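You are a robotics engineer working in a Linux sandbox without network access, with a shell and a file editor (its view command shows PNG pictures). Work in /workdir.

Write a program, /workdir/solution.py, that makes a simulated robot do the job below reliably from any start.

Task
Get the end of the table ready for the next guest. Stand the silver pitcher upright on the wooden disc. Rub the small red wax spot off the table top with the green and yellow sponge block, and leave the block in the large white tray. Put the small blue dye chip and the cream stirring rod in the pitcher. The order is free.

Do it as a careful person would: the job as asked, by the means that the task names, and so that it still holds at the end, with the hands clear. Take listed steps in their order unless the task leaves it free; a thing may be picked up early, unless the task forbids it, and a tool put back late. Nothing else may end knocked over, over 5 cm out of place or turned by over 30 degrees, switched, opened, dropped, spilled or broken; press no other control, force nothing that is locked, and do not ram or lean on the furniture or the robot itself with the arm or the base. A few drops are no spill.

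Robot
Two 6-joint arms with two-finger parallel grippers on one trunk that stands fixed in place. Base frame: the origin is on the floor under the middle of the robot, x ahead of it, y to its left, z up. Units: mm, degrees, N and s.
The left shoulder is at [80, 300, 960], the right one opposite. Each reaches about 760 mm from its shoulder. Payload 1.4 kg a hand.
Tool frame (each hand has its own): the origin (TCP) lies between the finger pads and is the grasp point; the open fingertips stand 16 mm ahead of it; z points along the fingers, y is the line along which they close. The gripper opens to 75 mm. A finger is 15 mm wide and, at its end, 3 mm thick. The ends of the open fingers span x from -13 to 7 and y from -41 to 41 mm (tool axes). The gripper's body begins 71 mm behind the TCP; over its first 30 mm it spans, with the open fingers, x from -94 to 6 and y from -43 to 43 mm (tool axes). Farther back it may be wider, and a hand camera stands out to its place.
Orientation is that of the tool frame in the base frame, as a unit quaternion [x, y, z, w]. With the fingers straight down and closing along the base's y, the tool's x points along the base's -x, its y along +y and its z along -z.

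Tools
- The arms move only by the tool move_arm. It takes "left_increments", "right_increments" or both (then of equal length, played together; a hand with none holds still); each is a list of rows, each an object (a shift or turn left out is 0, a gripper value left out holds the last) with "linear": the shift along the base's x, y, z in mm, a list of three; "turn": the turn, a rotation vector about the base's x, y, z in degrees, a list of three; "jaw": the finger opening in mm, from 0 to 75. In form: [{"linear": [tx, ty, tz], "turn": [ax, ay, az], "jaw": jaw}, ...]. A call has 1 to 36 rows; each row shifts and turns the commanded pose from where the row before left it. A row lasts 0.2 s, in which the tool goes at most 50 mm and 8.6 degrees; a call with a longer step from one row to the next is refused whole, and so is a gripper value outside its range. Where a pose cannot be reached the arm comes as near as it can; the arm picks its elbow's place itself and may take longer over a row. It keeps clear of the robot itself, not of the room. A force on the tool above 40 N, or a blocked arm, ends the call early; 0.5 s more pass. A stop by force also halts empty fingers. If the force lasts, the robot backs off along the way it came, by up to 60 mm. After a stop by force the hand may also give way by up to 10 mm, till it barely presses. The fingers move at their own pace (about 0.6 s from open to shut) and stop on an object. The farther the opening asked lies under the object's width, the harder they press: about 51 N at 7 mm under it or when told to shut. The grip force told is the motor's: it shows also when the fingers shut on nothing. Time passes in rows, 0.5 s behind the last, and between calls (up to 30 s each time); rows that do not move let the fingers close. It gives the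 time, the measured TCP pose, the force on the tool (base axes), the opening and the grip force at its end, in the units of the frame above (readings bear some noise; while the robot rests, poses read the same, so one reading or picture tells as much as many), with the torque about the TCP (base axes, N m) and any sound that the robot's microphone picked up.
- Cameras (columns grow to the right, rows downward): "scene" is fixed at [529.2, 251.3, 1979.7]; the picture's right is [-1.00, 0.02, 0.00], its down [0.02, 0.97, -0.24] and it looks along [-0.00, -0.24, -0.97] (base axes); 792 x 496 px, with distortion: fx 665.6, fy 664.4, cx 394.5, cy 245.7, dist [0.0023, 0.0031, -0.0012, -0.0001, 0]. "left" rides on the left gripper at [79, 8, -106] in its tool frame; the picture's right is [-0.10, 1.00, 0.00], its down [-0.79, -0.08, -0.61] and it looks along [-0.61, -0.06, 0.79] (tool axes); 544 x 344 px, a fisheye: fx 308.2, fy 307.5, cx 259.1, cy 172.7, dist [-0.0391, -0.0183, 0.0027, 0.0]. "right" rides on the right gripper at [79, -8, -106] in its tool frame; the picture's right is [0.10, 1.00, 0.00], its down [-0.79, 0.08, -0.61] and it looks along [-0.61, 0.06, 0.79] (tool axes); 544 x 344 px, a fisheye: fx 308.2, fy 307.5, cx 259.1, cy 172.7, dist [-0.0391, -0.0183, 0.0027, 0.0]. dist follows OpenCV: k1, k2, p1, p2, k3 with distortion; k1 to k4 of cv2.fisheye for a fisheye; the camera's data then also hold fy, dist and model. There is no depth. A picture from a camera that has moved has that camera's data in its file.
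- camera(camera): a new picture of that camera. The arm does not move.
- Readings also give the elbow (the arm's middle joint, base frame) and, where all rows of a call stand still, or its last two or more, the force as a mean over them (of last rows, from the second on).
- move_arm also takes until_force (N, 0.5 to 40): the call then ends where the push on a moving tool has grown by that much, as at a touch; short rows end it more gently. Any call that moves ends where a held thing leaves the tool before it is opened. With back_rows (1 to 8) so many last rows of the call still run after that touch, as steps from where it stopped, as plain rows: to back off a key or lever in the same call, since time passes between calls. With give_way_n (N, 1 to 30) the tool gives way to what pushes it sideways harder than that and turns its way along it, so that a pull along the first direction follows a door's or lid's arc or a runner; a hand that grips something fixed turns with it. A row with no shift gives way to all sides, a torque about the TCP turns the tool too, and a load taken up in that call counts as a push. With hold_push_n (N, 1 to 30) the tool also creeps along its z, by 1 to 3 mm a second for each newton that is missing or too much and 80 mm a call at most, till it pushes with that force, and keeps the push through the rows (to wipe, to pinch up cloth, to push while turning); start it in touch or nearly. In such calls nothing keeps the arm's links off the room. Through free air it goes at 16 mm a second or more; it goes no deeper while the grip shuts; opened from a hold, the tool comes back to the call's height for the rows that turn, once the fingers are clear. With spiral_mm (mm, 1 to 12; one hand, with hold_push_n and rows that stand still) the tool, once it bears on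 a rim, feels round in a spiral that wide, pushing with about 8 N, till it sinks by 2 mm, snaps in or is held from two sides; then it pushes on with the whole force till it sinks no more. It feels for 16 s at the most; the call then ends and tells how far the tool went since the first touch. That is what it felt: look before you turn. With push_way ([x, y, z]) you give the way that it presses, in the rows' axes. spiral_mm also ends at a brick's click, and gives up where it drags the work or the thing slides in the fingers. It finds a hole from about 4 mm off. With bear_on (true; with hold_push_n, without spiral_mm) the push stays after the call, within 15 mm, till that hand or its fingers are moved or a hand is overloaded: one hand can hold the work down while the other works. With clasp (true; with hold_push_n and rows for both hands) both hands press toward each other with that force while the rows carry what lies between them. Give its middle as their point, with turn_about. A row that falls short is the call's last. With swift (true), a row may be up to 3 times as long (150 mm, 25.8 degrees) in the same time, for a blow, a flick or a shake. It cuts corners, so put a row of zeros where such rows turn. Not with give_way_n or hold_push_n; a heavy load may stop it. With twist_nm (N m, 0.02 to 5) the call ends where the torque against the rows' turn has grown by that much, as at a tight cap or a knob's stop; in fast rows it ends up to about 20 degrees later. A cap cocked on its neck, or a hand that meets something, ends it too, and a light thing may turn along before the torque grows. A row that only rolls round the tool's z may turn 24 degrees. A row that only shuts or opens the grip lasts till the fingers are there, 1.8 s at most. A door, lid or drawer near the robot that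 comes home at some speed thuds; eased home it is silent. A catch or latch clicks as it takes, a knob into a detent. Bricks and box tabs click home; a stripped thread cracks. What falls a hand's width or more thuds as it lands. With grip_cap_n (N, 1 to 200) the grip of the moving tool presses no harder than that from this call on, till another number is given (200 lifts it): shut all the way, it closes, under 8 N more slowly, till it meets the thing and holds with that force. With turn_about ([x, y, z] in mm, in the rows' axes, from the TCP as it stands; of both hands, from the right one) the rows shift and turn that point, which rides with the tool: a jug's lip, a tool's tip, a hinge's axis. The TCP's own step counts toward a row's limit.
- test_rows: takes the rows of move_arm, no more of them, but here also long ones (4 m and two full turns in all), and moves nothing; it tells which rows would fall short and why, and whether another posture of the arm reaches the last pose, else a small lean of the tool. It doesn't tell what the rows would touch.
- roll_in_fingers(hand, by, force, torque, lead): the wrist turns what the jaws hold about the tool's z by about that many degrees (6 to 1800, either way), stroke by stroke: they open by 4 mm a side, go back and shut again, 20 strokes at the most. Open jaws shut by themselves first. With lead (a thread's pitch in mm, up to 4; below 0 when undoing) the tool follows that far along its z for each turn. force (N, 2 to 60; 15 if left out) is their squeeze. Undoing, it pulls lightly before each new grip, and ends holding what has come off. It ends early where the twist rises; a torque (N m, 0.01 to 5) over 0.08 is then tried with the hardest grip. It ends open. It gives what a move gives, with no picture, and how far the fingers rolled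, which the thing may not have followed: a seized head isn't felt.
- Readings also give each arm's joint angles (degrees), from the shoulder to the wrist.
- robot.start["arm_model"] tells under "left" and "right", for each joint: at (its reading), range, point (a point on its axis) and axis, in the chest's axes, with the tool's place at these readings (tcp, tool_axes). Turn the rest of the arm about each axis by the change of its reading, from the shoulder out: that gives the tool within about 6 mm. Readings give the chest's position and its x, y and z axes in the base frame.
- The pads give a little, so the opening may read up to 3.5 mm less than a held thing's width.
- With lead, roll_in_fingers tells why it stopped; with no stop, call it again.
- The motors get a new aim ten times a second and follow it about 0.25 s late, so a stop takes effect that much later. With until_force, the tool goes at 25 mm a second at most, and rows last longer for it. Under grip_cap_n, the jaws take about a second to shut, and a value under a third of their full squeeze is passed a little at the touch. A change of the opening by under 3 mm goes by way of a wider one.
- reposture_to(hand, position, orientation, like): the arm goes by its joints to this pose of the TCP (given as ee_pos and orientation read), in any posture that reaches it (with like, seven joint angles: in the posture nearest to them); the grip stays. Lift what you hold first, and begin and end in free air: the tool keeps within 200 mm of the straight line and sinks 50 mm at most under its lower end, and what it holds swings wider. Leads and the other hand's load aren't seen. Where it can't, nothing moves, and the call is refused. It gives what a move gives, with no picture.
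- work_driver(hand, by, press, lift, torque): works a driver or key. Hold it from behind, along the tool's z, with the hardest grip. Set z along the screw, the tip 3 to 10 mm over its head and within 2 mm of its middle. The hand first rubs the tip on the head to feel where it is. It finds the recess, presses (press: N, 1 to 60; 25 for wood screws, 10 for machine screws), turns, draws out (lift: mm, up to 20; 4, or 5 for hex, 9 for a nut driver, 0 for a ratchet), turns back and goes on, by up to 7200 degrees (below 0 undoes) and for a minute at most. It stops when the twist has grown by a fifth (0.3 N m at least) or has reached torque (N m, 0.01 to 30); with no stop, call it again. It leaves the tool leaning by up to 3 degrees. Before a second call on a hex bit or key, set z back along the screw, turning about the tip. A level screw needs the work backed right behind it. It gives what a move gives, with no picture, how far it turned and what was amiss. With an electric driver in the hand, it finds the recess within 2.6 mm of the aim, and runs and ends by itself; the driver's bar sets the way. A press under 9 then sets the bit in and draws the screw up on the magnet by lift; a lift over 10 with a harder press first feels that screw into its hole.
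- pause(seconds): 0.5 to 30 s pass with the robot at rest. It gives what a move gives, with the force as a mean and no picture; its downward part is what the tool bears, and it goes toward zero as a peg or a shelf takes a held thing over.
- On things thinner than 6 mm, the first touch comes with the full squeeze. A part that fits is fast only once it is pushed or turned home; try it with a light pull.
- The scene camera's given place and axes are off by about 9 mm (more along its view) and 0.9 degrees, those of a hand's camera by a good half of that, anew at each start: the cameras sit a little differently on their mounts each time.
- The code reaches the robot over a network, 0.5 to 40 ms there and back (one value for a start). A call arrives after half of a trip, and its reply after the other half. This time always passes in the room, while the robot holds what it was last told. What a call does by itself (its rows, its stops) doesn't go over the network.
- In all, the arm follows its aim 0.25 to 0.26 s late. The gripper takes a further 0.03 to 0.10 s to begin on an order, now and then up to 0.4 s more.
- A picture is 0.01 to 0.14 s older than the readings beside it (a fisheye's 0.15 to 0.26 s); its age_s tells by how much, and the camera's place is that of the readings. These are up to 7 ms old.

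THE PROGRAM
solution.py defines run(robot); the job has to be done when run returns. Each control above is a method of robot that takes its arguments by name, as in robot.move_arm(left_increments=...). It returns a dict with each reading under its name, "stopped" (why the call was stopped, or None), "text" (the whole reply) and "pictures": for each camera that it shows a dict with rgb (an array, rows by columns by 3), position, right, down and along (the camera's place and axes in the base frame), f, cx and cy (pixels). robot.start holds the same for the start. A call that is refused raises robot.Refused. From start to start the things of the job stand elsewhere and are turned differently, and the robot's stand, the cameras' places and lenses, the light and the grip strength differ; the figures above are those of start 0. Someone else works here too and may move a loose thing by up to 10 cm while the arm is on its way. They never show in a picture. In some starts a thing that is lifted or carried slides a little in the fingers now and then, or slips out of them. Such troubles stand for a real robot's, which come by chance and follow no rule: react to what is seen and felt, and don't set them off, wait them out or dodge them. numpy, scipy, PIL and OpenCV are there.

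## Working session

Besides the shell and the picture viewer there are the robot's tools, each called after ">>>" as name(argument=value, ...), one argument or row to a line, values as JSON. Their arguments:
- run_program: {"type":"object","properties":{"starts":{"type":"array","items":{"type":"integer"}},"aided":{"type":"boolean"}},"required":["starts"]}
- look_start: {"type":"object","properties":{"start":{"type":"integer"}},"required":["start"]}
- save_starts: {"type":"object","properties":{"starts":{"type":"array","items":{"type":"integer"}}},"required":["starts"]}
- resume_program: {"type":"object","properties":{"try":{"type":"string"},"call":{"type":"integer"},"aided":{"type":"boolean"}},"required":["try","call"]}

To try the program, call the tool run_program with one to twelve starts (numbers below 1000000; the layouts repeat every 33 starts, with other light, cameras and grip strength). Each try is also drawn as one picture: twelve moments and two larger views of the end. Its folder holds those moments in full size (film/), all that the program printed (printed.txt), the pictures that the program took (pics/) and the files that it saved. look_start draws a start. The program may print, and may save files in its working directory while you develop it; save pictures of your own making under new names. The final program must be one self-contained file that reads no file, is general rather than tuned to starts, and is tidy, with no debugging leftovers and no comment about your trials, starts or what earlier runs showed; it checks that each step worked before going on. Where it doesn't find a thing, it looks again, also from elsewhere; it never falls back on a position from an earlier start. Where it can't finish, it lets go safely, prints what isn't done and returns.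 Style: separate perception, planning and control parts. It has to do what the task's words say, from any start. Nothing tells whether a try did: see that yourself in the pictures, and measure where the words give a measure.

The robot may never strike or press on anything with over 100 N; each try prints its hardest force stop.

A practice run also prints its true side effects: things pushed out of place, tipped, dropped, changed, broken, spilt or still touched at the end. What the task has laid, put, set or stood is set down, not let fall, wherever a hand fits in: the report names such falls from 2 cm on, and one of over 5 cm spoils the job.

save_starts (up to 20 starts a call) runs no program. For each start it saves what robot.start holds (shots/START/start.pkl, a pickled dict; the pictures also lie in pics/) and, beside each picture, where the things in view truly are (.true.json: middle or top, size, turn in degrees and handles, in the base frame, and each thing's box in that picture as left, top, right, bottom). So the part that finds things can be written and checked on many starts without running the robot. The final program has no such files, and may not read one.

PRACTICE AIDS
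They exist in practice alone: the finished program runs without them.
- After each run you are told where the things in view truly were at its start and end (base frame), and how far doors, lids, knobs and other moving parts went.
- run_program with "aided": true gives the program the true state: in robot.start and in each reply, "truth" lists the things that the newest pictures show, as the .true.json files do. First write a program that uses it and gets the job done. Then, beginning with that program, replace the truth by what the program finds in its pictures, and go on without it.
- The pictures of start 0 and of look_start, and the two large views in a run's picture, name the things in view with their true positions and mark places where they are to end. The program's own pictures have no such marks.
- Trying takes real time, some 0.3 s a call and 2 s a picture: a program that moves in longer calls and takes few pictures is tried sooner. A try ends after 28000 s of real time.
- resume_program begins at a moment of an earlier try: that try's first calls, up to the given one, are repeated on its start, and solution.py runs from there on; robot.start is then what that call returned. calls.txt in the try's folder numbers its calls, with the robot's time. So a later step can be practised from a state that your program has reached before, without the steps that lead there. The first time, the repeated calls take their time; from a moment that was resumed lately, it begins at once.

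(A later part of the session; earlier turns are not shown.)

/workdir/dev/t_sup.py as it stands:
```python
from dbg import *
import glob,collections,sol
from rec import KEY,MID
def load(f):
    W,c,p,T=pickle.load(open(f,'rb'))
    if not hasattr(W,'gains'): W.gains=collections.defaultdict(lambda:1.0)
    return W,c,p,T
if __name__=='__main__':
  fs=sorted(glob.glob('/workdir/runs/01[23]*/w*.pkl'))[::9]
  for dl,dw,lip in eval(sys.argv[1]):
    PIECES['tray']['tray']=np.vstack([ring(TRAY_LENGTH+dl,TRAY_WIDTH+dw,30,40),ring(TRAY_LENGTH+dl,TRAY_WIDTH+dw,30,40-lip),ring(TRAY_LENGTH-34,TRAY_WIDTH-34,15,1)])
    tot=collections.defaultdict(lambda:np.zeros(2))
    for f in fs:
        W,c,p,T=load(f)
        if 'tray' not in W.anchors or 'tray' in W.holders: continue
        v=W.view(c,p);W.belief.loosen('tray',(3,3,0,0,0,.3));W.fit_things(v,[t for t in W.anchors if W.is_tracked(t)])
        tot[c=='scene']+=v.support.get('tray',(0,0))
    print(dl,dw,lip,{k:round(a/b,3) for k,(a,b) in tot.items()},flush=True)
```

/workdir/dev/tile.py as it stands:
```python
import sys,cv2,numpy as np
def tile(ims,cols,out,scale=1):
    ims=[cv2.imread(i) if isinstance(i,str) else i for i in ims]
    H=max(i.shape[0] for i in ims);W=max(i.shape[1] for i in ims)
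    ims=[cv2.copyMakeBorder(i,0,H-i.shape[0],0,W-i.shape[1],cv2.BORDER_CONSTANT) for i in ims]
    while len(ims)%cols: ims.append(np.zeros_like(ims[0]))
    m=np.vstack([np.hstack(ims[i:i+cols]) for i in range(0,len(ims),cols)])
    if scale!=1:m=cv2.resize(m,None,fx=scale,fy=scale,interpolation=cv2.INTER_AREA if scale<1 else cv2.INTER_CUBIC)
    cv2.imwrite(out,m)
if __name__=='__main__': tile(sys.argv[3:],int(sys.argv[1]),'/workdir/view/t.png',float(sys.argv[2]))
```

```bash
cd /workdir; cat parts/p0_base.py
```

```text
"""Gets the end of the table ready for the next guest.

The wax spot is rubbed off with the sponge, the sponge is left in the tray, the dye chip and the
stirring rod go into the pitcher, and the pitcher is stood on the wooden disc.

Parts: geometry, perception, planning, control, and the job itself.  Units are mm, degrees and N.
"""
import copy
import itertools
from collections import namedtuple
from contextlib import contextmanager, suppress

import cv2
import numpy as np
from scipy.spatial import ConvexHull
from scipy.spatial.transform import Rotation

# ======================================================================================
# Geometry: frames, the arms and the shapes of the things
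# ======================================================================================

UP = np.array([0.0, 0.0, 1.0])
SIDE = {"left": 1, "right": -1}


def turn(axis, degrees):
    """Rotation matrices about the x, y or z axis (0, 1, 2); degrees may be an array."""
    angle = np.radians(np.asarray(degrees, float))
    i, j = (axis + 1) % 3, (axis + 2) % 3
    matrix = np.zeros(angle.shape + (3, 3))
    matrix[..., axis, axis] = 1
    matrix[..., i, i] = matrix[..., j, j] = np.cos(angle)
    matrix[..., j, i] = np.sin(angle)
    matrix[..., i, j] = -np.sin(angle)
    return matrix


def frame(position=(0, 0, 0), axes=None):
    """Homogeneous frames from positions and rotation matrices."""
    position = np.asarray(position, float)
    axes = np.eye(3) if axes is None else np.asarray(axes, float)
    result = np.zeros(np.broadcast_shapes(position.shape[:-1], axes.shape[:-2]) + (4, 4))
    result[..., :3, :3], result[..., :3, 3], result[..., 3, 3] = axes, position, 1
    return result


def inverse(pose):
    axes = np.swapaxes(pose[..., :3, :3], -1, -2)
    return frame(-(axes @ pose[..., :3, 3:])[..., 0], axes)


def place(pose, points):
    """Points given in a frame, expressed in its parent."""
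    return points @ np.swapaxes(pose[..., :3, :3], -1, -2) + pose[..., None, :3, 3]


def shifted(pose, shift):
    result = np.array(pose, float)
    result[..., :3, 3] += shift
    return result


def standing(x, y, z, yaw=0.0):
    """The frame of an upright thing."""
    return frame(np.stack(np.broadcast_arrays(x, y, z), -1), turn(2, yaw))


def heading(vector):
    return np.degrees(np.arctan2(vector[..., 1], vector[..., 0]))


def yaw_of(pose):
    return heading(pose[..., :3, 0])


def wrap(degrees):
    return (degrees + 180) % 360 - 180


def unit(vector):
    return vector / (np.linalg.norm(vector, axis=-1, keepdims=True) + 1e-12)


def dot(a, b):
    return (a * b).sum(-1, keepdims=True)


def from_rotvec(degrees):
    return Rotation.from_rotvec(degrees, degrees=True).as_matrix()


def to_rotvec(axes):
    return Rotation.from_matrix(axes).as_rotvec(degrees=True)


def gap_between(a, b):
    """How far apart two frames are: (mm, degrees)."""
    trace = np.einsum("...ij,...ij", a[..., :3, :3], b[..., :3, :3])
    return (np.linalg.norm(a[..., :3, 3] - b[..., :3, 3], axis=-1),
            np.degrees(np.arccos(np.clip((trace - 1) / 2, -1, 1))))


def between(a, b, shares):
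    """Frames on the straight way from one frame to another."""
    shares = np.asarray(shares, float)[:, None]
    return frame(a[:3, 3] + shares * (b - a)[:3, 3],
                 from_rotvec(shares * to_rotvec(b[:3, :3] @ a[:3, :3].T)) @ a[:3, :3])


def tilt_of(pose):
    return np.degrees(np.arccos(np.clip(pose[..., 2, 2], -1, 1)))


def flat_distance(a, b):
    return np.linalg.norm(a[..., :2, 3] - b[..., :2, 3], axis=-1)


UPPER_ARM = np.array([0.0, 0.0, 264.0])
FOREARM = np.array([245.0, 0.0, 60.0])
WRIST_DROP = 74.0
WRIST_TO_TCP = np.array([44.0, 0.0, 166.3])
FINGERS_DOWN = np.diag([-1.0, 1.0, -1.0])
JOINT_LOW = np.array([-148.0, -88.0, 2.0, -88.0, 2.0, -118.0])
JOINT_HIGH = np.array([173.0, 118.0, 175.0, 88.0, 178.0, 118.0])
STRAIGHT_ELBOW = np.degrees(np.arctan2(FOREARM[2], FOREARM[0]))
FULL_OPENING = 75.0
FINGERTIP = 16.0


def arm_base(hand):
    return np.array([60.0, 300.0 * SIDE[hand], 960.0])


def arm_chain(hand, joints):
    """The tool's frame, and a point on each joint's axis with the axis itself."""
    q, s = np.asarray(joints, float), SIDE[hand]
    axes = turn(2, -s * q[..., 0])
    pitch_axis = axes[..., 1]
    shoulder = arm_base(hand) + 20.0 * axes[..., 0]
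    axes = axes @ turn(1, q[..., 1])
    elbow = shoulder + axes @ UPPER_ARM
    axes = axes @ turn(1, q[..., 2] - 90)
    knuckle = elbow + axes @ FOREARM
    axes = axes @ turn(1, q[..., 3] - 90)
    wrist = knuckle - WRIST_DROP * axes[..., 2]
    swing_axis = s * axes[..., 0]
    axes = axes @ turn(0, s * (q[..., 4] - 90)) @ turn(2, s * q[..., 5]) @ FINGERS_DOWN
    points = np.stack([arm_base(hand) + 0 * wrist, shoulder, elbow, knuckle, wrist, wrist], -2)
    spin = np.stack([-s * UP + 0 * wrist, pitch_axis, pitch_axis, pitch_axis, swing_axis, -s * axes[..., 2]], -2)
    return frame(wrist + axes @ WRIST_TO_TCP, axes), points, spin


def tool_pose(hand, joints):
    return arm_chain(hand, joints)[0]


def joints_for(hand, pose):
    """The elbow-up joint angles that put the tool at a pose; NaN where it is too far away."""
    s, axes = SIDE[hand], pose[..., :3, :3]
    wrist = pose[..., :3, 3] - axes @ WRIST_TO_TCP - arm_base(hand)
    yaw = heading(wrist)
    m = turn(2, -yaw) @ axes @ FINGERS_DOWN
    pitch = np.arctan2(m[..., 0, 2], m[..., 2, 2])
    swing = np.degrees(np.arcsin(np.clip(-m[..., 1, 2], -1, 1)))
    roll = np.degrees(np.arctan2(m[..., 1, 0], m[..., 1, 1]))
    out = np.hypot(wrist[..., 0], wrist[..., 1]) - 20.0 + WRIST_DROP * np.sin(pitch)
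    up = wrist[..., 2] + WRIST_DROP * np.cos(pitch)
    a, b = np.linalg.norm(UPPER_ARM), np.linalg.norm(FOREARM)
    cosine = (out ** 2 + up ** 2 - a * a - b * b) / (2 * a * b)
    bend = np.arccos(np.where(np.abs(cosine) <= 1, cosine, np.nan))
    shoulder = np.degrees(np.arctan2(out, up) - np.arctan2(b * np.sin(bend), a + b * np.cos(bend)))
    elbow = np.degrees(bend) + STRAIGHT_ELBOW
    return np.stack([-s * yaw, shoulder, elbow, np.degrees(pitch) - shoulder - elbow + 180,
                     90 + s * swing, s * roll], -1)


def aimed_tool(hand, position, pitch, roll=0.0, swing=0.0):
    """A tool pose whose fingers lean outward, away from the arm's base, by pitch."""
    position = np.asarray(position, float)
    axes = turn(2, heading(position - arm_base(hand))) @ turn(1, -np.asarray(pitch)) @ turn(0, swing)
    return frame(position, axes @ turn(2, roll) @ FINGERS_DOWN)


def ring(length, width, corner, z, count=4):
    """The outline of a rounded rectangle at a height, anticlockwise."""
    points = []
    for quarter, (sx, sy) in enumerate([(1, 1), (-1, 1), (-1, -1), (1, -1)]):
        for angle in (quarter + np.linspace(0, 1, count)) * np.pi / 2:
            points.append([sx * (length / 2 - corner) + corner * np.cos(angle),
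                           sy * (width / 2 - corner) + corner * np.sin(angle), z])
    return np.array(points)


def circle(radius, z, count=48):
    angle = np.arange(count) * 2 * np.pi / count
    return np.stack([radius * np.cos(angle), radius * np.sin(angle), np.full(count, float(z))], 1)


def box(xs, ys, zs):
    return np.array(list(itertools.product(xs, ys, zs)), float)


def rod_axis(xs):
    return np.array([[x, 0, ROD_AXIS_Z + ROD_SLOPE * x] for x in xs])


def leaning_rod(tip_x, gap):
    """The rod in the pitcher's frame, with its thin end on the floor and its knob a gap above the rim at +x."""
    tip = np.stack(np.broadcast_arrays(tip_x, 0, 3 + ROD_THIN + gap / 2), -1)
    to_rim = np.array([PITCHER_RADIUS, 0, PITCHER_HEIGHT]) - tip
    rise = np.arctan2(to_rim[..., 2], to_rim[..., 0]) + np.arcsin((ROD_THICK + gap) / np.linalg.norm(to_rim, axis=-1))
    return frame(tip, turn(1, -np.degrees(rise - ROD_SLOPE))) @ frame(-rod_axis([-ROD_HALF + ROD_THIN])[0])


def rod_piece(radius, start, end):
    return np.vstack([circle(radius, x, 12)[:, [2, 0, 1]] + [0, 0, ROD_AXIS_Z + ROD_SLOPE * x] for x in (start, end)])


# Each thing's frame lies under its middle, on what it stands on.  The table's is the middle of its near
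# edge with x along its length; x points to the pitcher's handle and to the rod's thick end.
TABLE_Z, TABLE_WIDTH, TABLE_LENGTH, TABLE_THICKNESS = 900.0, 576.0, 1600.0, 30.0
TRAY_LENGTH, TRAY_WIDTH, TRAY_HEIGHT, TRAY_FLOOR, TRAY_SLOPE = 422.0, 236.0, 40.0, 4.0, 17.0
PITCHER_RADIUS, PITCHER_LIP, PITCHER_HEIGHT = 59.5, 62.0, 112.0
HANDLE_X, HANDLE_Z, HANDLE_HALF_WIDTH = (106.5, 117.5), (23.0, 100.5), 10.0
DISC_RADIUS, DISC_HEIGHT = 60.0, 14.0
SPONGE_LENGTH, SPONGE_WIDTH, SPONGE_HEIGHT = 90.0, 60.0, 32.0
CHIP_LENGTH, CHIP_WIDTH, CHIP_HEIGHT = 30.0, 20.5, 11.5
ROD_HALF, ROD_NECK, ROD_THIN, ROD_THICK, ROD_AXIS_Z, ROD_SLOPE = 90.0, 33.0, 4.0, 8.0, 7.0, 0.033
JAR_RADIUS, JAR_HEIGHT, WICK_RADIUS, WICK_HEIGHT = 26.0, 50.0, 20.0, 122.0
WAX_RADIUS = 25.0
MASSES = {"tray": 0.6, "pitcher": 0.3, "jar": 0.2}

CHIP_FACE = np.array([[1, 0, 0], [0, 1, 0], [-1, 0, 0], [0, -1, 0]]) * [CHIP_LENGTH / 2, CHIP_WIDTH / 2, 0]

# The convex pieces of each thing, as their corner points.
PIECES = {
    "table": {"table": box((0, TABLE_LENGTH), (-TABLE_WIDTH / 2, TABLE_WIDTH / 2), (0,))},
    "tray": {"tray": np.vstack([ring(TRAY_LENGTH + 3, TRAY_WIDTH + 5, 30, TRAY_HEIGHT),
                                ring(TRAY_LENGTH + 3, TRAY_WIDTH + 5, 30, TRAY_HEIGHT - 4),
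                                ring(TRAY_LENGTH - 2 * TRAY_SLOPE, TRAY_WIDTH - 2 * TRAY_SLOPE, 15, 1)])},
    "pitcher": {"body": np.vstack([circle(PITCHER_RADIUS, 3), circle(PITCHER_LIP, PITCHER_HEIGHT)]),
                "grip": box(HANDLE_X, (-HANDLE_HALF_WIDTH, HANDLE_HALF_WIDTH), HANDLE_Z),
                "bar": box((PITCHER_RADIUS, HANDLE_X[1]), (-HANDLE_HALF_WIDTH, HANDLE_HALF_WIDTH),
                           (HANDLE_Z[1] - 12, HANDLE_Z[1]))},
    "disc": {"disc": np.vstack([circle(DISC_RADIUS, 3), circle(DISC_RADIUS, DISC_HEIGHT)])},
    "sponge": {"scourer": np.vstack([ring(SPONGE_LENGTH + 1, SPONGE_WIDTH + 1, 7, z) for z in (25, SPONGE_HEIGHT)]),
               "foam": np.vstack([ring(SPONGE_LENGTH, SPONGE_WIDTH, 8, z) for z in (0, 25)])},
    "chip": {"chip": np.vstack([CHIP_FACE, CHIP_FACE + [0, 0, CHIP_HEIGHT]])},
    "rod": {"shaft": rod_piece(ROD_THIN, -ROD_HALF, ROD_NECK), "knob": rod_piece(ROD_THICK, ROD_NECK, ROD_HALF)},
    "jar": {"jar": np.vstack([circle(JAR_RADIUS, 0, 16), circle(JAR_RADIUS, JAR_HEIGHT, 16)])},
}

# A finger's sections along the tool's z: how far it reaches toward -x, and how thick it is.
FINGER_Z = np.array([16.0, 8.0, 0.0, -10.0, -20.0, -30.0, -40.0, -50.0, -65.0])
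FINGER_BACK = np.array([-9.0, -15.0, -22.0, -31.0, -40.0, -51.0, -67.0, -96.0, -97.0])
FINGER_THICKNESS = np.array([3.0, 4.5, 6.0, 8.0, 12.0, 16.0, 20.0, 25.0, 26.0])
FINGER_FRONT = 6.0


def finger_points(opening, side):
    """Points on one finger's surface, in the tool's frame."""
    return (FINGER + [0, opening / 2, 0]) * [1, side, 1]


def finger_section(z):
    back, thickness = (np.interp(-z, -FINGER_Z, values) for values in (FINGER_BACK, FINGER_THICKNESS))
    return box(np.linspace(back, FINGER_FRONT, int((FINGER_FRONT - back) / (6 if z > -25 else 11)) + 2),
               (0, thickness), (z,))


FINGER = np.vstack([finger_section(z) for z in (16, 11, 6, 0, -6, -12, -19, -26, -34, -42, -50, -60)])
PALM = np.vstack([box(np.linspace(-94, 6, 9), np.linspace(-43, 43, 8), (-71,)),
                  box(np.linspace(-94, 6, 7), (-43, 43), (-86, -100)), box((-94, 6), (-22, 0, 22), (-86, -100))])
MOTORS = np.vstack([circle(radius, z, 10) + [-44, 0, 0] for radius, z in ((30, -115), (34, -140), (38, -180))])
CAMERA_ARM = np.vstack([box((10, 25, 40, 55), (-8, 8), (-106,)), box((70, 102), (-20, 0, 20), (-114,)),
                        box((86,), (-20, 0, 20), (-98, -130))])
```

```bash
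cd /workdir; cat parts/p4_space.py
```

```text
# ======================================================================================
# Planning: free space, and ways through it
# ======================================================================================

FAR = 45.0


def box_distance(points, middle, half, corner=0.0):
    """The signed distance from a box with rounded corners, in two or three dimensions."""
    beyond = np.abs(points - middle) - (np.asarray(half) - corner)
    return np.linalg.norm(np.maximum(beyond, 0), axis=-1) + np.minimum(beyond.max(-1), 0) - corner


def segment_distance(points, start, end):
    along, offset = np.subtract(end, start), points - start
    return np.linalg.norm(offset - np.clip(offset @ along / (along @ along), 0, 1)[..., None] * along, axis=-1)


def distance_to(thing, points):
    """The signed distance of points, given in a thing's frame, from its surface."""
    if thing == "table":
        return box_distance(points, (TABLE_LENGTH / 2, 0, -200), (TABLE_LENGTH / 2, TABLE_WIDTH / 2, 200))
    if thing == "stand":
        return box_distance(points, (0, 0, 450), (135, 480, 450))
    if thing == "sponge":
        half = np.array([SPONGE_LENGTH, SPONGE_WIDTH, SPONGE_HEIGHT]) / 2
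        return box_distance(points, half * UP, half)
    if thing == "chip":
        return box_distance(points, (0, 0, 0), (CHIP_LENGTH / 2, CHIP_WIDTH / 2, CHIP_HEIGHT), 6)
    if thing == "rod":
        tip, neck, end = rod_axis([-ROD_HALF + ROD_THIN, ROD_NECK + ROD_THICK, ROD_HALF - ROD_THICK])
        return np.minimum(segment_distance(points, tip, neck) - ROD_THIN,
                          segment_distance(points, neck, end) - ROD_THICK)
    if thing == "tray":
        outside = box_distance(points[..., :2], 0, (TRAY_LENGTH / 2, TRAY_WIDTH / 2), 30)
        section, foot = np.stack([outside, points[..., 2]], -1), (-TRAY_SLOPE - 2, 0)
        return np.minimum(segment_distance(section, (-4, TRAY_HEIGHT - 4), foot),
                          segment_distance(section, foot, (-TRAY_WIDTH, 0))) - TRAY_FLOOR
    section = np.stack([np.hypot(points[..., 0], points[..., 1]), points[..., 2]], -1)
    if thing in ("disc", "wax"):
        return box_distance(section, 0, (DISC_RADIUS, DISC_HEIGHT) if thing == "disc" else (WAX_RADIUS, 1))
    if thing == "jar":
        return np.minimum(box_distance(section, 0, (JAR_RADIUS + 5, JAR_HEIGHT)),
                          box_distance(section, 0, (WICK_RADIUS + 8, WICK_HEIGHT)))
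    foot, (inner, outer), (low, high) = (PITCHER_RADIUS - 1.5, 1.5), HANDLE_X, HANDLE_Z
    return np.minimum.reduce([
        segment_distance(section, foot, (PITCHER_LIP - 1.5, PITCHER_HEIGHT - 1.5)) - 1.5,
        segment_distance(section, foot, (0, 1.5)) - 1.5,
        segment_distance(points, (-PITCHER_LIP, 0, PITCHER_HEIGHT - 12), (-PITCHER_LIP - 5, 0, PITCHER_HEIGHT - 4)) - 4,
        box_distance(points, ((inner + outer) / 2, 0, (low + high) / 2),
                     ((outer - inner) / 2, HANDLE_HALF_WIDTH, (high - low) / 2)),
        box_distance(points, ((PITCHER_LIP + outer) / 2, 0, high - 6),
                     ((outer - PITCHER_LIP) / 2, HANDLE_HALF_WIDTH, 6)),
        box_distance(points, (PITCHER_LIP + 5, 0, high - 16), (6, HANDLE_HALF_WIDTH + 2, 17))])


def padded(points, radius):
    """Spheres as rows of x, y, z and radius."""
    return np.column_stack([points, np.broadcast_to(radius, len(points))])


ROD_STATIONS = np.linspace(-ROD_HALF + ROD_THIN, ROD_HALF - ROD_THICK, 36)
PITCHER_RINGS = ((20, 0), (40, 0), (PITCHER_RADIUS, 0), (60, 18), (60.5, 36), (61, 70), (PITCHER_LIP, PITCHER_HEIGHT))
HANDLE_POINTS = box(HANDLE_X, (-HANDLE_HALF_WIDTH, HANDLE_HALF_WIDTH), np.linspace(*HANDLE_Z, 7))

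# Spheres that stand for each thing while it is carried, and how far each thing extends from its origin.
BODIES = {
    "sponge": padded(box(np.linspace(-1, 1, 9), np.linspace(-1, 1, 7), (0, 1, 2))
                     * [SPONGE_LENGTH / 2, SPONGE_WIDTH / 2, SPONGE_HEIGHT / 2], 0),
    "chip": padded(PIECES["chip"]["chip"], 0),
    "rod": padded(rod_axis(ROD_STATIONS), np.where(ROD_STATIONS > ROD_NECK, ROD_THICK, ROD_THIN)),
    "pitcher": padded(np.vstack([circle(radius, z, 32) for radius, z in PITCHER_RINGS] + [HANDLE_POINTS]), 0),
    "tray": padded(np.vstack([padded(along_polygon(ring(TRAY_LENGTH - inset, TRAY_WIDTH - inset, 30, 0), 10)[0], z)
                              for inset, z in ((2 * TRAY_SLOPE, 2), (TRAY_SLOPE, 20), (0, TRAY_HEIGHT - 4))]), 0),
}
EXTENT = {"table": np.inf, "stand": np.inf, "tray": 245, "pitcher": 160, "disc": 62, "jar": 130, "sponge": 64,
          "chip": 20, "rod": 92, "wax": WAX_RADIUS}


# The hand as spheres in the tool's frame, padded more where its shape and place are less sure.
HAND_BODY = np.vstack([padded(PALM, 5), padded(MOTORS, 7), padded(CAMERA_ARM, 6)])
HAND_CORNERS = np.vstack([padded(box((-94, 6), (-43, 43), (-71,)), 5), padded(CAMERA_ARM[-12:], 6)])


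def finger_spheres(opening):
    fingers = np.vstack([finger_points(opening, side) for side in (1, -1)])
    return padded(fingers, np.interp(fingers[:, 2], (-60, 6), (3, 0)))


def carried_spheres(world, hand):
    """The spheres of a hand and of all that rides with it, in its tool's frame."""
    spheres = [HAND_BODY, finger_spheres(world.opening(hand))]
    for thing in world.riding_with(hand):
        relative = inverse(world.tool(hand)) @ world.pose(thing)
        spheres.append(padded(place(relative, BODIES[thing][:, :3]), BODIES[thing][:, 3]))
    return np.vstack(spheres)


class Space:
    """The room for one arm among some things, the other arm being parked."""

    def __init__(self, world, hand, poses=None, without=()):
        self.world, self.hand = world, hand
        poses = world.poses() if poses is None else poses
        self.poses = {thing: pose for thing, pose in {**poses, "stand": np.eye(4)}.items() if thing not in without}

    def gaps(self, points, radii):
        """For each set of spheres, its least distance from the things."""
        gaps = np.full(points.shape[:-1], FAR)
        radii = np.broadcast_to(radii, gaps.shape)
        for thing, pose in self.poses.items():
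            if np.isfinite(EXTENT[thing]):
                near = np.square(points - pose[:3, 3]).sum(-1) < np.square(EXTENT[thing] + FAR + radii)
            else:
                near = points[..., 2] < TABLE_Z + FAR + radii
            distance = distance_to(thing, (points[near] - pose[:3, 3]) @ pose[:3, :3]) - radii[near]
            gaps[near] = np.minimum(gaps[near], distance)
        return gaps.min(-1)

    def body_gaps(self, poses, spheres):
        """The clearance of some spheres that ride in each of some frames."""
        flat = poses.reshape(-1, 4, 4)
        gaps = [self.gaps(place(flat[i:i + 400], spheres[:, :3]), spheres[:, 3]) for i in range(0, len(flat), 400)]
        return np.concatenate(gaps + [[]]).reshape(poses.shape[:-2])

    def arm_gaps(self, joints, spheres):
        """The clearance of the arm, and of spheres that ride with its tool, at some joint readings."""
        joints = np.nan_to_num(joints)
        centres, radii = arm_spheres(self.hand, joints)
        return np.minimum(self.body_gaps(self.world.tool_at(self.hand, joints), spheres),
                          self.gaps(centres[..., 3:, :], radii[3:] + 5))

    def route(self, start, goal):
        """Joint readings along a short and free way between two postures, or None.

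        The pitcher is kept upright on it."""
        spheres, load = carried_spheres(self.world, self.hand), self.world.held(self.hand)
        grip = inverse(self.world.tool(self.hand)) @ self.world.pose(load or self.hand)
        ways = self.arcs(start, goal, grip if load == "pitcher" else None)
        tools = tool_pose(self.hand, ways)
        places = tools[..., :3, 3]
        steps = np.linalg.norm(np.diff(places, axis=1), axis=-1) + 1.5 * np.abs(np.diff(ways, axis=1)).max(-1)
        lengths = steps.sum(1) + 20 * np.maximum(6 - leeway(ways).min(1), 0)
        if load:
            lengths += 3 * (steps[:, 1::3] * self.hazard(load, tools[:, 1::3] @ grip)).sum(1)
        ample, end_gaps = 22 if load == "pitcher" else 32, self.arm_gaps(np.array([start, goal]), spheres)
        best, least = None, np.inf
        for index in np.argsort(lengths):
            if lengths[index] >= least:
                break
            apart = np.linalg.norm(places[index, :, None] - places[index, [0, -1]], axis=-1)
            enough = (end_gaps - 2 + 0.25 * apart).min(1)
            for every in (4, 1):
                gaps = self.arm_gaps(ways[index, ::every], spheres)
                margin = gaps[gaps < enough[::every]].min(initial=ample)
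                cost = lengths[index] + 20 * (ample - margin) if margin >= 7 else np.inf
                if cost >= least:
                    break
            else:
                best, least = ways[index], cost
        return best

    def hazard(self, load, poses):
        """How bad it would be if a load slipped or sagged at some poses: off the table, over a thing, or near one."""
        others, spheres = Space(self.world, None, self.poses, ["table"]), BODIES[load][::len(BODIES[load]) // 36 + 1]
        fallen = shifted(poses, (TABLE_Z - poses[..., 2:3, 3]) * UP)
        return 2 * ~over_table(self.poses["table"], poses[..., :3, 3], 25) + (others.body_gaps(fallen, spheres) < 0) + \
            3 * (1 - others.body_gaps(poses, spheres) / FAR)

    def arcs(self, start, goal, upright):
        """Ways between two postures that bulge upward and toward the arm's base, the hand leaning more on them."""
        leans = (0, 15, 32) if upright is None else (0, 8)
        up, inward, lean, late, early = np.array(list(itertools.product(
            (0, 20, 45, 80, 130, 190), (0, 40, 100, 180), leans, (0, 0.2), (0, 0.2)))).T[..., None, None]
        time = np.linspace(0, 1, 49)[:, None]
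        share = np.clip((time - late) / (1 - late - early), 0, 1)
        bulge = np.sin(np.pi / 2 * np.minimum(np.minimum(time, 1 - time) / 0.3, 1))
        ends = tool_pose(self.hand, np.array([start, goal]))
        tools = tool_pose(self.hand, start + share * (goal - start))
        outward = unit((tools[..., :3, 3] - arm_base(self.hand)) * [1, 1, 0])
        tools[..., 2:3, 3] = ends[0, 2, 3] + share * (ends[1, 2, 3] - ends[0, 2, 3])
        tools[..., :3, 3] += bulge * (up * UP - inward * outward)
        turns = np.cross(outward, UP) * lean * bulge
        if upright is not None:
            first, last = (ends @ upright)[:, :3, 2]
            turns += np.degrees(np.cross((tools @ upright)[..., :3, 2], first + share * (last - first)))
        tools[..., :3, :3] = from_rotvec(turns.reshape(-1, 3)).reshape(turns.shape + (3,)) @ tools[..., :3, :3]
        ways = joints_for(self.hand, tools)
        least = min(2, leeway(start), leeway(goal)) - 0.5
        return ways[(leeway(ways).min(1) >= least) & (np.abs(np.diff(ways, axis=1)).max((1, 2)) < 15)]


def leeway(joints):
    """How far joint readings are from the arm's limits, in degrees or in steps of 2 mm of reach."""
    bend = np.radians(np.maximum(joints[..., 2] - STRAIGHT_ELBOW, 0))
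    reach = (np.linalg.norm(UPPER_ARM) + np.linalg.norm(FOREARM)) * (1 - np.cos(bend / 2))
    limits = np.minimum(joints - JOINT_LOW, JOINT_HIGH - joints).min(-1)
    return np.nan_to_num(np.minimum(limits, reach / 2), nan=-99)
```

```bash
cd /workdir; cat parts/p7_job.py
```

```text
# ======================================================================================
# The job
# ======================================================================================

THINGS = ("tray", "pitcher", "disc", "jar", "sponge", "chip", "rod")
MOST_STEPS, MOST_ALARMS = 26, 4
FARTHEST_MOVE = 150.0


class Moved(Trouble):
    """A thing is not where it was last seen."""


@contextmanager
def reporting(doing):
    """Lets the job go on after trouble in something that it can try anew, or do without."""
    try:
        yield
    except Trouble as trouble:
        print(f"In {doing}: {trouble}.")


def has_moved(thing, before, after):
    shift, angle = gap_between(before, after)
    return shift > 15 or thing in ("pitcher", "rod") and angle > 15


def parked(hand):
    return joints_for(hand, aimed_tool(hand, [300, 450 * SIDE[hand], 1100], 25))


class Job:
    """Looks, takes the step that the strategy chooses, and looks again, till nothing is left to do."""

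    def __init__(self, robot):
        self.robot, self.world = robot, World(robot.start)
        self.arms = {hand: Arm(robot, self.world, hand) for hand in SIDE}
        self.failures, self.alarms = [], 0

    def planner(self):
        return Strategy(self.world, self.failures)

    def run(self):
        """Tells what is left undone."""
        self.prepare()
        for _ in range(MOST_STEPS):
            step = self.planner().next_step()
            if not step.hand and self.planner().undone():
                self.look_around(self.unseen)
                step = self.planner().next_step()
            if not step.hand:
                break
            self.attempt(step)
        step = self.planner().tray_back(last=True)
        if step.hand:
            self.attempt(step)
        return self.planner().undone()

    def attempt(self, step):
        try:
            self.carry_out(step)
            self.alarms = 0
        except Trouble as trouble:
            print(f"With the {step.thing}: {trouble}.")
            if isinstance(trouble, Moved):
                self.alarms += 1
            else:
                self.failures.append(step)
            self.recover(step.hand)
        self.park(step.hand)
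        self.survey()

    # ---- looking

    def view(self, camera):
        """A new picture, placed by the present estimate."""
        return self.world.view(camera, self.robot.camera(camera=camera)["pictures"][camera])

    def look(self, camera):
        """A new picture that has refined the estimate."""
        return self.world.track(self.view(camera))

    def prepare(self):
        """Gets the arms out of the scene camera's way, finds the things, and matches each arm with them."""
        world = self.world
        for hand, arm in self.arms.items():
            world.fit_mount(hand, self.robot.start["pictures"][hand])
            rise = arm.line_to(shifted(world.tool(hand), (990 - world.tool(hand)[2, 3]) * UP))
            arm.follow(np.vstack([rise[leeway(rise) > 2], parked(hand)]), QUICK)
        for _ in range(3):
            view = self.view("scene")
            if world.search(view, "table"):
                break
        else:
            raise Trouble("the table is not to be seen")
        for thing in THINGS:
            world.search(view, thing)
        world.check_wax(world.track(view))
        for hand in SIDE:
            for posture in self.planner().lookouts(hand)[:2]:
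                with reporting("looking around"):
                    self.arms[hand].travel(posture)
                    self.look(hand)
            self.park(hand)
        self.survey()

    def survey(self):
        """Finds every thing anew with the scene camera, and what it does not show with the hands' cameras."""
        world, view = self.world, self.look("scene")
        for thing in THINGS:
            gone = not world.locate(view, thing) and world.is_absent(view, thing)
            if gone and thing not in ("tray", "disc", *world.holders):
                world.forget(thing)
        world.check_wax(view)
        self.look_around(self.missing)
        if world.tray_home is None and "tray" in world.anchors:
            world.tray_home = inverse(world.pose("table")) @ world.pose("tray")

    def missing(self):
        things = [thing for thing in THINGS if thing not in self.world.anchors and thing != "jar"]
        return things + ["wax"] * (self.world.spot is None)

    def unseen(self):
        """What is missing, and what has been dealt with but not seen since."""
        world = self.world
        inside = [thing for thing in world.riding_with("pitcher") if thing not in world.seen_inside]
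        return self.missing() + inside + ["wax"] * world.rubbed_unseen

    def look_around(self, sought):
        """Looks from one side after another, for as long as sought names any things."""
        world = self.world
        for hand in SIDE:
            for posture in self.planner().lookouts(hand):
                if not sought():
                    break
                with reporting("looking around"):
                    self.arms[hand].travel(posture)
                for camera in (hand, "scene"):
                    view = self.look(camera)
                    for thing in sought():
                        if thing == "wax":
                            world.check_wax(view)
                        else:
                            world.locate(view, thing)
            self.park(hand)

    def notice_moves(self, hand, target):
        """Looks with a hand's camera and the scene's, and follows what has been moved.

        Tells which things have moved, and whether the target seems gone without showing elsewhere."""
        def seems_gone(name):
            return any(world.is_absent(view, name) for view in (near, far)) and \
                not any(world.is_present(view, name) for view in (near, far))

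        world, before = self.world, self.world.poses()
        near, far = self.look(hand), self.look("scene")
        standing_free = [thing for thing in THINGS if thing in before and thing not in world.holders]
        if target in standing_free and world.held(hand) != "pitcher":
            world.refit(near, target)
        lost = [thing for thing in standing_free
                if seems_gone(thing) and not any(world.search(view, thing, FARTHEST_MOVE) for view in (far, near))]
        moved = [thing for thing in standing_free if has_moved(thing, before[thing], world.pose(thing))]
        shaded = world.held(hand) and not world.is_absent(far, target)
        return moved, target in lost and not shaded

    def confirm(self, hand, thing):
        """Makes sure that a thing is still in its place, and that nothing has been put in the way to it."""
        moved, lost = self.notice_moves(hand, thing)
        if moved and self.alarms < MOST_ALARMS:
            raise Moved(f"the {moved[0]} has been moved")
        if lost and self.alarms < MOST_ALARMS / 2:
            raise Moved(f"the {thing} does not show in its place")

    # ---- handling

    def park(self, hand):
        """Takes an empty hand out of the way; if that fails, it draws clear, looks, and tries again."""
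        for _ in range(4):
            with reporting("drawing back"):
                if np.abs(self.world.joints[hand] - parked(hand)).max() > 4:
                    self.arms[hand].travel(parked(hand))
                return
            self.draw_clear(hand)
            self.look("scene")
        raise Trouble(f"the {hand} arm cannot be drawn back")

    def carry_out(self, step):
        self.approach(step)
        if step.thing == "tray":
            self.slide_tray(step)
            return
        self.pick_up(step)
        if len(step.stations) > 1:
            self.wipe(step.hand)
        self.put_down(step.hand, step.stations[-1])

    def approach(self, step):
        """Brings the open fingers around a thing, looking twice on the way."""
        def target(back):
            return world.pose(thing) @ step.grip @ frame((0, 0, -back))

        world, thing, hand, arm = self.world, step.thing, step.hand, self.arms[step.hand]
        arm.set_jaws(HOLDS[thing].before)
        arm.travel(self.planner().viewpoint(hand, target(0)))
        self.confirm(hand, thing)
        arm.travel(world.joints_to(hand, target(STAND_OFF)))
        self.confirm(hand, thing)
        arm.move(target(STAND_OFF / 2), GENTLE, within=2.5)
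        arm.move(target(0), GENTLE, within=2)

    def pick_up(self, step):
        world, thing, hand = self.world, step.thing, step.hand
        arm, hold = self.arms[hand], HOLDS[thing]
        if not hold.widths[0] < arm.set_jaws(0, hold.squeeze) < hold.widths[1]:
            raise Trouble("the grip missed")
        lifted = self.planner().lifted(hand, thing, step.tip) @ step.grip
        world.put(thing, world.pose(thing), IN_HAND_SIGMA.get(thing, resting(3, 3)), hand)
        world.handled.add(thing)
        if thing == "pitcher":
            arm.exert(9.81 * MASSES["pitcher"] * UP, world.anchors["pitcher"][:3] @ [0, 0, 50, 1])
        arm.move(lifted, GENTLE, within=5)
        if world.is_tracked(thing):
            self.look(hand)

    def tool_for(self, hand, station, pose):
        """The tool's pose that brings its load to a pose of a station."""
        world = self.world
        grip = np.eye(4) if station.of_tool else inverse(world.pose(world.held(hand))) @ world.tool(hand)
        return world.pose(station.base) @ pose @ grip

    def bring(self, hand, station):
        """Brings a hand's load to the entry of the best goal, also if things have been moved meanwhile."""
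        world, arm = self.world, self.arms[hand]
        for _ in range(4):
            choice = self.planner().goal_for_load(hand, station)
            if choice is None:
                raise Trouble("no place for it is in reach")
            entry, goal = station.entries[choice], station.goals[choice]
            for short in (130, 0) if station.base != "table" else (0,):
                arm.travel(world.joints_to(hand, self.tool_for(hand, station, entry)), short)
                moved, lost = self.notice_moves(hand, station.base)
                if lost and not self.alarms:
                    raise Moved(f"the {station.base} does not show in its place")
                if moved:
                    break
            else:
                arm.move(self.tool_for(hand, station, entry), GENTLE, within=2.5)
                return entry, goal
        raise Trouble("things do not stay in their places")

    def put_down(self, hand, station):
        world, arm, thing = self.world, self.arms[hand], self.world.held(hand)
        entry, goal = self.bring(hand, station)
        arm.move(self.tool_for(hand, station, between(entry, goal, [0.7])[0]), GENTLE, within=2.5)
        arm.move(self.tool_for(hand, station, goal), GENTLE, learn=0)
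        arm.relax()
        arm.set_jaws(max(HOLDS[thing].after, world.opening(hand) + 8))
        if station.of_tool:
            world.put(thing, world.pose("pitcher"), resting(3, 3), "pitcher")
            arm.move(self.tool_for(hand, station, entry), GENTLE)
        else:
            holder = "pitcher" if station.base == "pitcher" else None
            world.put(thing, world.pose(station.base) @ goal, resting(6, 6), holder)
            arm.move(world.tool(hand) @ BACKED_OFF, GENTLE)
        if station.base == "pitcher":
            world.search_pitcher(self.look(hand), thing)

    def wipe(self, hand):
        """Presses the sponge on the wax and rubs in circles."""
        world, arm = self.world, self.arms[hand]
        station = self.planner().wax_station()
        down = self.tool_for(hand, station, self.bring(hand, station)[1])
        on_wax = shifted(world.pose("sponge"), down[:3, 3] - world.tool(hand)[:3, 3])
        room = self.planner().room_around("sponge", on_wax)
        arm.move(down, GENTLE, learn=0)
        arm.exert(-5 * UP)
        turns = np.radians(np.arange(0, 1801, 30))
        radii = np.clip(room - 10, 6, 26) * np.minimum(1, np.minimum(0.4 + turns / 25, np.minimum(turns, turns[::-1])))
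        strokes = np.stack([radii * np.cos(turns), radii * np.sin(turns), 0 * turns], 1)
        arm.follow(world.joints_to(hand, frame(down[:3, 3] + strokes, down[:3, :3])), STEADY, learn=0)
        world.rubbings, world.rubbed_unseen = world.rubbings + 1, True
        arm.relax()
        arm.move(shifted(down, 30 * UP))

    def slide_tray(self, step):
        """Slides the tray over the table, with its wall loose between the fingers."""
        world, hand, arm, station = self.world, step.hand, self.arms[step.hand], step.stations[0]
        arm.set_jaws(straddling_opening(step.grip), HOLDS["tray"].squeeze)
        planner, start = self.planner(), world.tool(hand)
        grip = inverse(world.pose("tray")) @ start
        world.slides += 1
        arm.exert((0, 0, 0))
        try:
            arm.move(world.pose("table") @ station.goals[step.choices[0]] @ grip, GENTLE, within=15, learn=0.7)
        finally:
            poses = planner.imagine("tray", planner.slid(start, world.tool(hand))).poses
            for thing in set(planner.load("tray")) - set(world.holders):
                world.put(thing, poses[thing], resting(12, 5))
        arm.relax()
        arm.set_jaws(HOLDS["tray"].after)
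        arm.move(world.tool(hand) @ BACKED_OFF, GENTLE)

    # ---- after trouble

    def recover(self, hand):
        """Sets down what a hand still holds, and draws the hand clear."""
        world, arm, thing = self.world, self.arms[hand], self.world.held(hand)
        for as_it_hangs in (False, True) if thing == "pitcher" else (False,):
            if world.held(hand) and not arm.has_lost_its_load():
                with reporting(f"setting the {thing} down"):
                    self.set_aside(hand, as_it_hangs)
                    return
        if world.held(hand):
            self.release(hand)
        self.draw_clear(hand)

    def set_aside(self, hand, as_it_hangs):
        world, thing = self.world, self.world.held(hand)
        with reporting(f"lifting the {thing}"):
            self.arms[hand].move(shifted(world.tool(hand), 15 * UP), GENTLE)
        if self.arms[hand].has_lost_its_load():
            raise Trouble("it is no longer in the fingers")
        station = self.planner().table_station(thing)
        self.put_down(hand, self.planner().as_it_hangs(hand, station) if as_it_hangs else station)
        world.let_go(thing, resting(20, 20) if as_it_hangs else resting(6, 6))

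    def release(self, hand):
        """Lowers a load on the spot if it is still in the fingers, and takes it to stand there."""
        world, arm, thing = self.world, self.arms[hand], self.world.held(hand)
        if not arm.has_lost_its_load():
            lowest = place(world.pose(thing), BODIES[thing][:, :3])[:, 2].min()
            height = lowest - world.support_z(world.pose(thing)[:3, 3])
            with reporting(f"lowering the {thing}"):
                arm.move(shifted(world.tool(hand), -height * UP), GENTLE)
        world.let_go(thing, resting(20, 20))

    def draw_clear(self, hand):
        """Eases off, opens the fingers, and takes them a short way from whatever is near."""
        arm = self.arms[hand]
        with reporting("easing off"):
            arm.relax()
        with reporting("opening the fingers"):
            arm.set_jaws(max(self.world.opening(hand) + 16, 42))
        with reporting("drawing clear"):
            arm.move(self.planner().way_out(hand), GENTLE)


def run(robot):
    job = Job(robot)
    try:
        undone = job.run()
    except Trouble as trouble:
        undone = [str(trouble)] + (job.planner().undone() if "table" in job.world.anchors else [])
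    print("Not done: " + "; ".join(undone) + "." if undone else "The job is done.")
```

```bash
cd /workdir/dev; cat dbg.py | head -40; cat > oor.py <<'E'
from t_sup import load
import glob,numpy as np,re,collections
np.set_printoptions(precision=0,suppress=True,linewidth=200)
for d in sorted(glob.glob('../runs/0[12]*_start*')):
    try: L=load(d+'/log.pkl')
    except Exception as e: continue
    n=0
    for e in L:
        t=e['rep']['text']
        for l in t.split('\n'):
            if 'out of reach' in l:
                n+=1
                if n<=3: print(d[8:],e['n'],e['h'],'q',np.array(e['rep'][e['h']+'_joint angles']),l[:330])
    if n: print('   total',n)
E
python3 oor.py
```

```text
import sys,pickle,time;sys.path.insert(0,'/workdir/dev')
from sol import *
from tdet import truth
from tile import tile
np.set_printoptions(precision=1,suppress=True,linewidth=190)
def overlay(W,v,k=1.5):
    im=cv2.resize(v.rgb[:,:,::-1],None,fx=k,fy=k,interpolation=cv2.INTER_CUBIC)
    hid=cv2.resize(v.hidden,im.shape[1::-1]);im[hid>0]=im[hid>0]*.8+[40,0,0]
    poses=W.poses()
    for th,pose in poses.items():
        for pc in PIECES[th]:
            if pc=='foam':continue
            p,n=outline_points(v,pose,th,pc)
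            if not len(p):continue
            ok=unobstructed(v,place(pose,p),(th,pc),poses);px=v.pixels(place(pose,p))
            off=find_edges(v,px,n,pc,4) if pc in EDGE_CUES else np.full(len(p),np.nan)
            for u,o,f in zip(px,ok,off):
                if o: cv2.circle(im,tuple(((u+.5)*k).astype(int)),1,(0,255,0) if abs(f)<2 else (0,0,255),-1)
    return im
def sup(v): return ' '.join(f'{k[:4]} {a}/{b}' for k,(a,b) in v.support.items())
```

```bash
cd /workdir; sed -n 1,130p parts/p3_world.py
```

```text
# What a picture is worth: how far off each group of numbers may be at first (shifts in mm, turns in degrees).
SCENE_SIGMA = (14, 14, 14, 0.7, 0.7, 0.8)
JOINT_SIGMA = (0.6, 2.0, 2.5, 2.5, 1.6, 3.0)
BASE_SIGMA = (4, 4, 2, 0.3, 0.3, 0.3)
MOUNT_SIGMA = (4, 4, 4, 0.4, 0.4, 0.4)
WOBBLE_SIGMA = (1.6, 1.6, 1.6, 0.4, 0.4, 0.4)
SLIDE_SIGMA = (8, 8, 8, 6, 6, 6)
IN_HAND_SIGMA = {"pitcher": (2, 2, 2, 1.5, 1.5, 2), "rod": (3, 3, 3, 4, 4, 4)}
WELL_FITTING = 0.7

# How much of its outline must fit for a thing to be taken as found at a new place: if it is missed at its old
# one, and if it may only be hidden there.
LEAST_SHARE = {"tray": (0.4, 0.6), "pitcher": (0.35, 0.6), "disc": (0.6, 0.8), "sponge": (0.3, 0.5), "chip": (0.3, 0.5),
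               "rod": (0.45, 0.6)}

# The joints' play in degrees, and how far they bend per N m; the links' masses in kg.
JOINT_PLAY = np.array([0.2, 0.1, 0.1, 0.2, 0.2, 0.44])
JOINT_GIVE = np.array([0.0, 0.07, 0.05, 0.9, 1.1, 2.0])
LINK_MASSES = (1.3, 0.9, 0.45, 0.35, 0.6)


def resting(shift, yaw):
    """The uncertainty of a thing that stands on a known level."""
    return shift, shift, 0.3, 0.05, 0.05, yaw


def arm_spheres(hand, joints):
    """Centres and radii of spheres that cover an arm from its shoulder to its wrist."""
    points = arm_chain(hand, joints)[1]
    shares = np.linspace(0, 1, 7)[:, None]
    links = [points[..., None, i, :] * (1 - shares) + points[..., None, i + 1, :] * shares for i in (1, 2)]
    return (np.concatenate(links + [points[..., 3:5, :]], -2),
            np.concatenate([np.full(7, 48.0), np.linspace(60, 40, 7), [42.0, 42.0]]))


class World:
    """What is known of the cameras, the arms and the things; every picture refines all of it."""

    def __init__(self, readings):
        self.belief = Belief()
        self.belief.reset("scene", SCENE_SIGMA)
        for hand in SIDE:
            for group, sigma in (("joints", JOINT_SIGMA), ("base", BASE_SIGMA), ("mount", MOUNT_SIGMA),
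                                 ("wobble", WOBBLE_SIGMA)):
                self.belief.reset((hand, group), sigma)
        self.anchors, self.holders, self.joints = {}, {}, {}
        self.spot = self.wax = self.tray_home = None
        self.handled, self.seen_inside = set(), set()
        self.rubbings, self.slides, self.rubbed_unseen = 0, 0, False
        self.random = np.random.default_rng(0)
        self.play = {hand: np.zeros(6) for hand in SIDE}
        self.read(readings)
        self.gains = {camera: white_balance(picture) for camera, picture in readings["pictures"].items()}
        self.mounts = {hand: inverse(self.told[hand]) @ View(readings["pictures"][hand]).given for hand in SIDE}

    # ---- the arms

    def read(self, readings):
        """Takes in a reply of the robot."""
        self.readings = readings
        self.told = {hand: frame(readings[hand + "_ee_pos"],
                                 Rotation.from_quat(readings[hand + "_orientation"]).as_matrix()) for hand in SIDE}
        for hand in SIDE:
            joints = np.delete(readings[hand + "_joint angles"], 2)
            step = joints - self.joints.get(hand, joints)
            self.joints[hand] = joints
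            self.play[hand] = np.clip(self.play[hand] + step, -JOINT_PLAY, JOINT_PLAY)
            kept = np.exp(-np.abs(step).max() / 25)
            self.belief.fade((hand, "wobble"), kept, WOBBLE_SIGMA)

    def opening(self, hand):
        return self.readings[hand + "_opening"]

    def force(self, hand):
        return np.array(self.readings[hand + "_force"])

    def bending(self, hand, joints):
        """How far the arm's weight and its load bend the joints beyond their readings."""
        tool, points, axes = arm_chain(hand, joints)
        middles = [(points[..., i, :] + points[..., i + 1, :]) / 2 for i in (1, 2, 3, 4)]
        loads = list(zip(LINK_MASSES, middles + [place(tool, np.array([[-40.0, 0, -90]]))[..., 0, :]], range(1, 6)))
        if self.holders.get("pitcher") == hand:
            loads.append((MASSES["pitcher"], (tool @ self.anchors["pitcher"])[..., :3, :] @ [0, 0, 50, 1], 5))
        torque = 0
        for mass, middle, last in loads:
            moment = (np.cross(middle[..., None, :] - points, -9.81e-3 * mass * UP) * axes).sum(-1)
            torque = torque + moment * (np.arange(6) <= last)
        return JOINT_GIVE * torque

    def arm_frame(self, hand, state=None):
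        base = frame(arm_base(hand))
        return base @ nudge(self.belief.get((hand, "base"), state)) @ inverse(base)

    def tool_at(self, hand, joints, state=None):
        """The tool's true pose at some joint readings."""
        true = joints + self.bending(hand, joints) + self.belief.get((hand, "joints"), state)
        return self.arm_frame(hand, state) @ tool_pose(hand, true)

    def rough_joints(self, hand, pose):
        """The joint readings for a true pose of the tool if nothing bent; NaN where it is out of reach."""
        return joints_for(hand, inverse(self.arm_frame(hand)) @ pose) - self.belief.get((hand, "joints"))

    def joints_to(self, hand, pose):
        """The joint readings at which the tool truly has a pose."""
        joints = self.rough_joints(hand, pose)
        return joints - self.bending(hand, joints)

    def tool(self, hand, state=None):
        """The tool's true pose now."""
        return self.tool_at(hand, self.joints[hand] - self.play[hand], state) @ \
            nudge(self.belief.get((hand, "wobble"), state))

    # ---- the things

    def pose(self, thing, state=None):
        """Where a thing, or a hand's tool, is."""
        if thing in SIDE:
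            return self.tool(thing, state)
        pose = self.anchors[thing] @ nudge(self.belief.get(thing, state))
        return self.pose(self.holders[thing], state) @ pose if thing in self.holders else pose

    def poses(self):
        return {thing: self.pose(thing) for thing in self.anchors}

    def put(self, thing, pose, sigma, holder=None):
        """Starts a thing's estimate anew, standing somewhere or riding with a hand or another thing."""
        self.forget(thing)
        self.anchors[thing] = inverse(self.pose(holder)) @ pose if holder else pose
```

```bash
cd /workdir/dev; cat t_sup.py | head -20; ls ../runs | tail -15; grep -c "" ../runs/020_start24511/calls.txt; python3 - <<'E'
import pickle,glob,numpy as np,sys
sys.path.insert(0,'/workdir/dev')
from t_sup import load
L=pickle.load(open('../runs/020_start24511/log.pkl','rb'))
for e in L[:3]: print(e['rep']['text'][:1500]);print('--')
E
```

```text
from dbg import *
import glob,collections,sol
from rec import KEY,MID
def load(f):
    W,c,p,T=pickle.load(open(f,'rb'))
    if not hasattr(W,'gains'): W.gains=collections.defaultdict(lambda:1.0)
    return W,c,p,T
if __name__=='__main__':
  fs=sorted(glob.glob('/workdir/runs/01[23]*/w*.pkl'))[::9]
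  for dl,dw,lip in eval(sys.argv[1]):
    PIECES['tray']['tray']=np.vstack([ring(TRAY_LENGTH+dl,TRAY_WIDTH+dw,30,40),ring(TRAY_LENGTH+dl,TRAY_WIDTH+dw,30,40-lip),ring(TRAY_LENGTH-34,TRAY_WIDTH-34,15,1)])
    tot=collections.defaultdict(lambda:np.zeros(2))
    for f in fs:
        W,c,p,T=load(f)
        if 'tray' not in W.anchors or 'tray' in W.holders: continue
        v=W.view(c,p);W.belief.loosen('tray',(3,3,0,0,0,.3));W.fit_things(v,[t for t in W.anchors if W.is_tracked(t)])
        tot[c=='scene']+=v.support.get('tray',(0,0))
    print(dl,dw,lip,{k:round(a/b,3) for k,(a,b) in tot.items()},flush=True)
019_start6166
019_start8190
019_start9220
020_start18356
020_start19382
020_start20414
020_start21439
020_start22463
020_start23487
020_start24511
020_start25536
020_start26561
020_start27585
020_start28610
020_start9220
374
clock: 1.3
left_ee_pos: [248.7, 313.3, 879.9]
left_orientation: [0.131, 0.928, 0.056, 0.345]
left_force: [-0.6, 0.2, 0.1]
left_wrist_torque: [0.01, 0.0, 0.04]
left_opening: 75.2
left_finger_force: 0.1
left_joint angles: [0.5, -51.4, 0.0, 163.2, 27.3, 91.0, -16.0]
left_elbow: [-126.7, 306.1, 1125.4]
left hand out of reach, approached as far as the arm can: row 1 (row 1: the arm would meet the robot's body; short by 19.0 mm and 1.0 degrees)
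right_ee_pos: [309.0, -297.0, 889.1]
right_orientation: [-0.004, 1.0, 0.011, 0.01]
right_force: [0.3, 0.1, 1.2]
right_wrist_torque: [0.11, -0.21, -0.04]
right_opening: 74.8
right_finger_force: 0.0
right_joint angles: [-0.1, 7.2, 0.0, 117.8, 53.8, 88.7, -0.5]
right_elbow: [113.9, -298.1, 1221.3]
left joints allow a turn about the tool's z of: [70.0, 0.0]
chest position: [0.2, 0.0, 959.9]
chest axes: [[1.0, 0.0, 0.0], [0.0, 1.0, 0.0], [0.0, 0.0, 1.0]]
--
clock: 4.6
left_ee_pos: [248.7, 313.3, 879.9]
left_orientation: [0.131, 0.928, 0.056, 0.345]
left_force: [-0.4, 0.3, 0.2]
left_mean force: [0.15, -0.26, -0.1]
left_wrist_torque: [0.02, 0.0, 0.01]
left_opening: 75.2
left_finger_force: 0.1
left_joint angles: [0.5, -51.4, 0.0, 163.2, 27.3, 91.0, -16.0]
left_elbow: [-126.7, 306.1, 1125.4]
right_ee_pos: [298.5, -447.4, 1098.1]
right_orientation: [0.27, 0.939, -0.062, 0.205]
right_force: [0.3, 0.0, -2.0]
right_mean force: [0.48, 0.41, -2.04]
right_wrist_torque: [0.02, 0.05, 0.04]
right_opening: 74.8
right_finger_force: 0.0
right_joint angles: [-31.5, -5.6, 0.0, 83.0, 78.0, 90.5, 0.5]
right_elbow: [54.7, -299.4, 1222.7]
right joints allow a turn about the tool's z of: [120.0, -120.0]
chest position: [0.2, 0.0, 959.9]
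chest axes: [[1.0, 0.0, 0.0], [0.0, 1.0, 0.0], [0.0, 0.0, 1.0]]
--
clock: 8.6
left_ee_pos: [247.1, 308.7, 872.5]
left_orientation: [0.146, 0.925, 0.054, 0.347]
left_force: [2.2, 2.6, 0.7]
left_wrist_torque: [-0.02, 0.08, -0.07]
left_opening: 75.2
left_finger_force: 0.1
left_joint angles: [2.4, -52.0, 0.0, 165.2, 25.6, 91.6, -16.0]
left_elbow: [-127.7, 306.1, 1123.4]
left hand out of reach, approached as far as the arm can: row 3 (row 3: the arm would meet the robot's body; short by 8.0 mm and 1.0 degrees)
right_ee_pos: [298.5, -447.6, 1098.4]
right_orientation: [0.27, 0.939, -0.062, 0.205]
right_force: [-0.1, 0.8, -1.3]
right_wrist_torque: [-0.01, 0.04, 0.04]
right_opening: 74.8
right_finger_force: 0.0
right_joint angles: [-31.5, -5.6, 0.0, 82.9, 78.0, 90.5, 0.5]
right_elbow: [54.7, -299.4, 1222.7]
left joints allow a turn about the tool's z of: [60.0, 0.0]
chest position: [0.2, 0.0, 959.9]
chest axes: [[1.0, 0.0, 0.0], [0.0, 1.0, 0.0], [0.0, 0.0, 1.0]]
--
```

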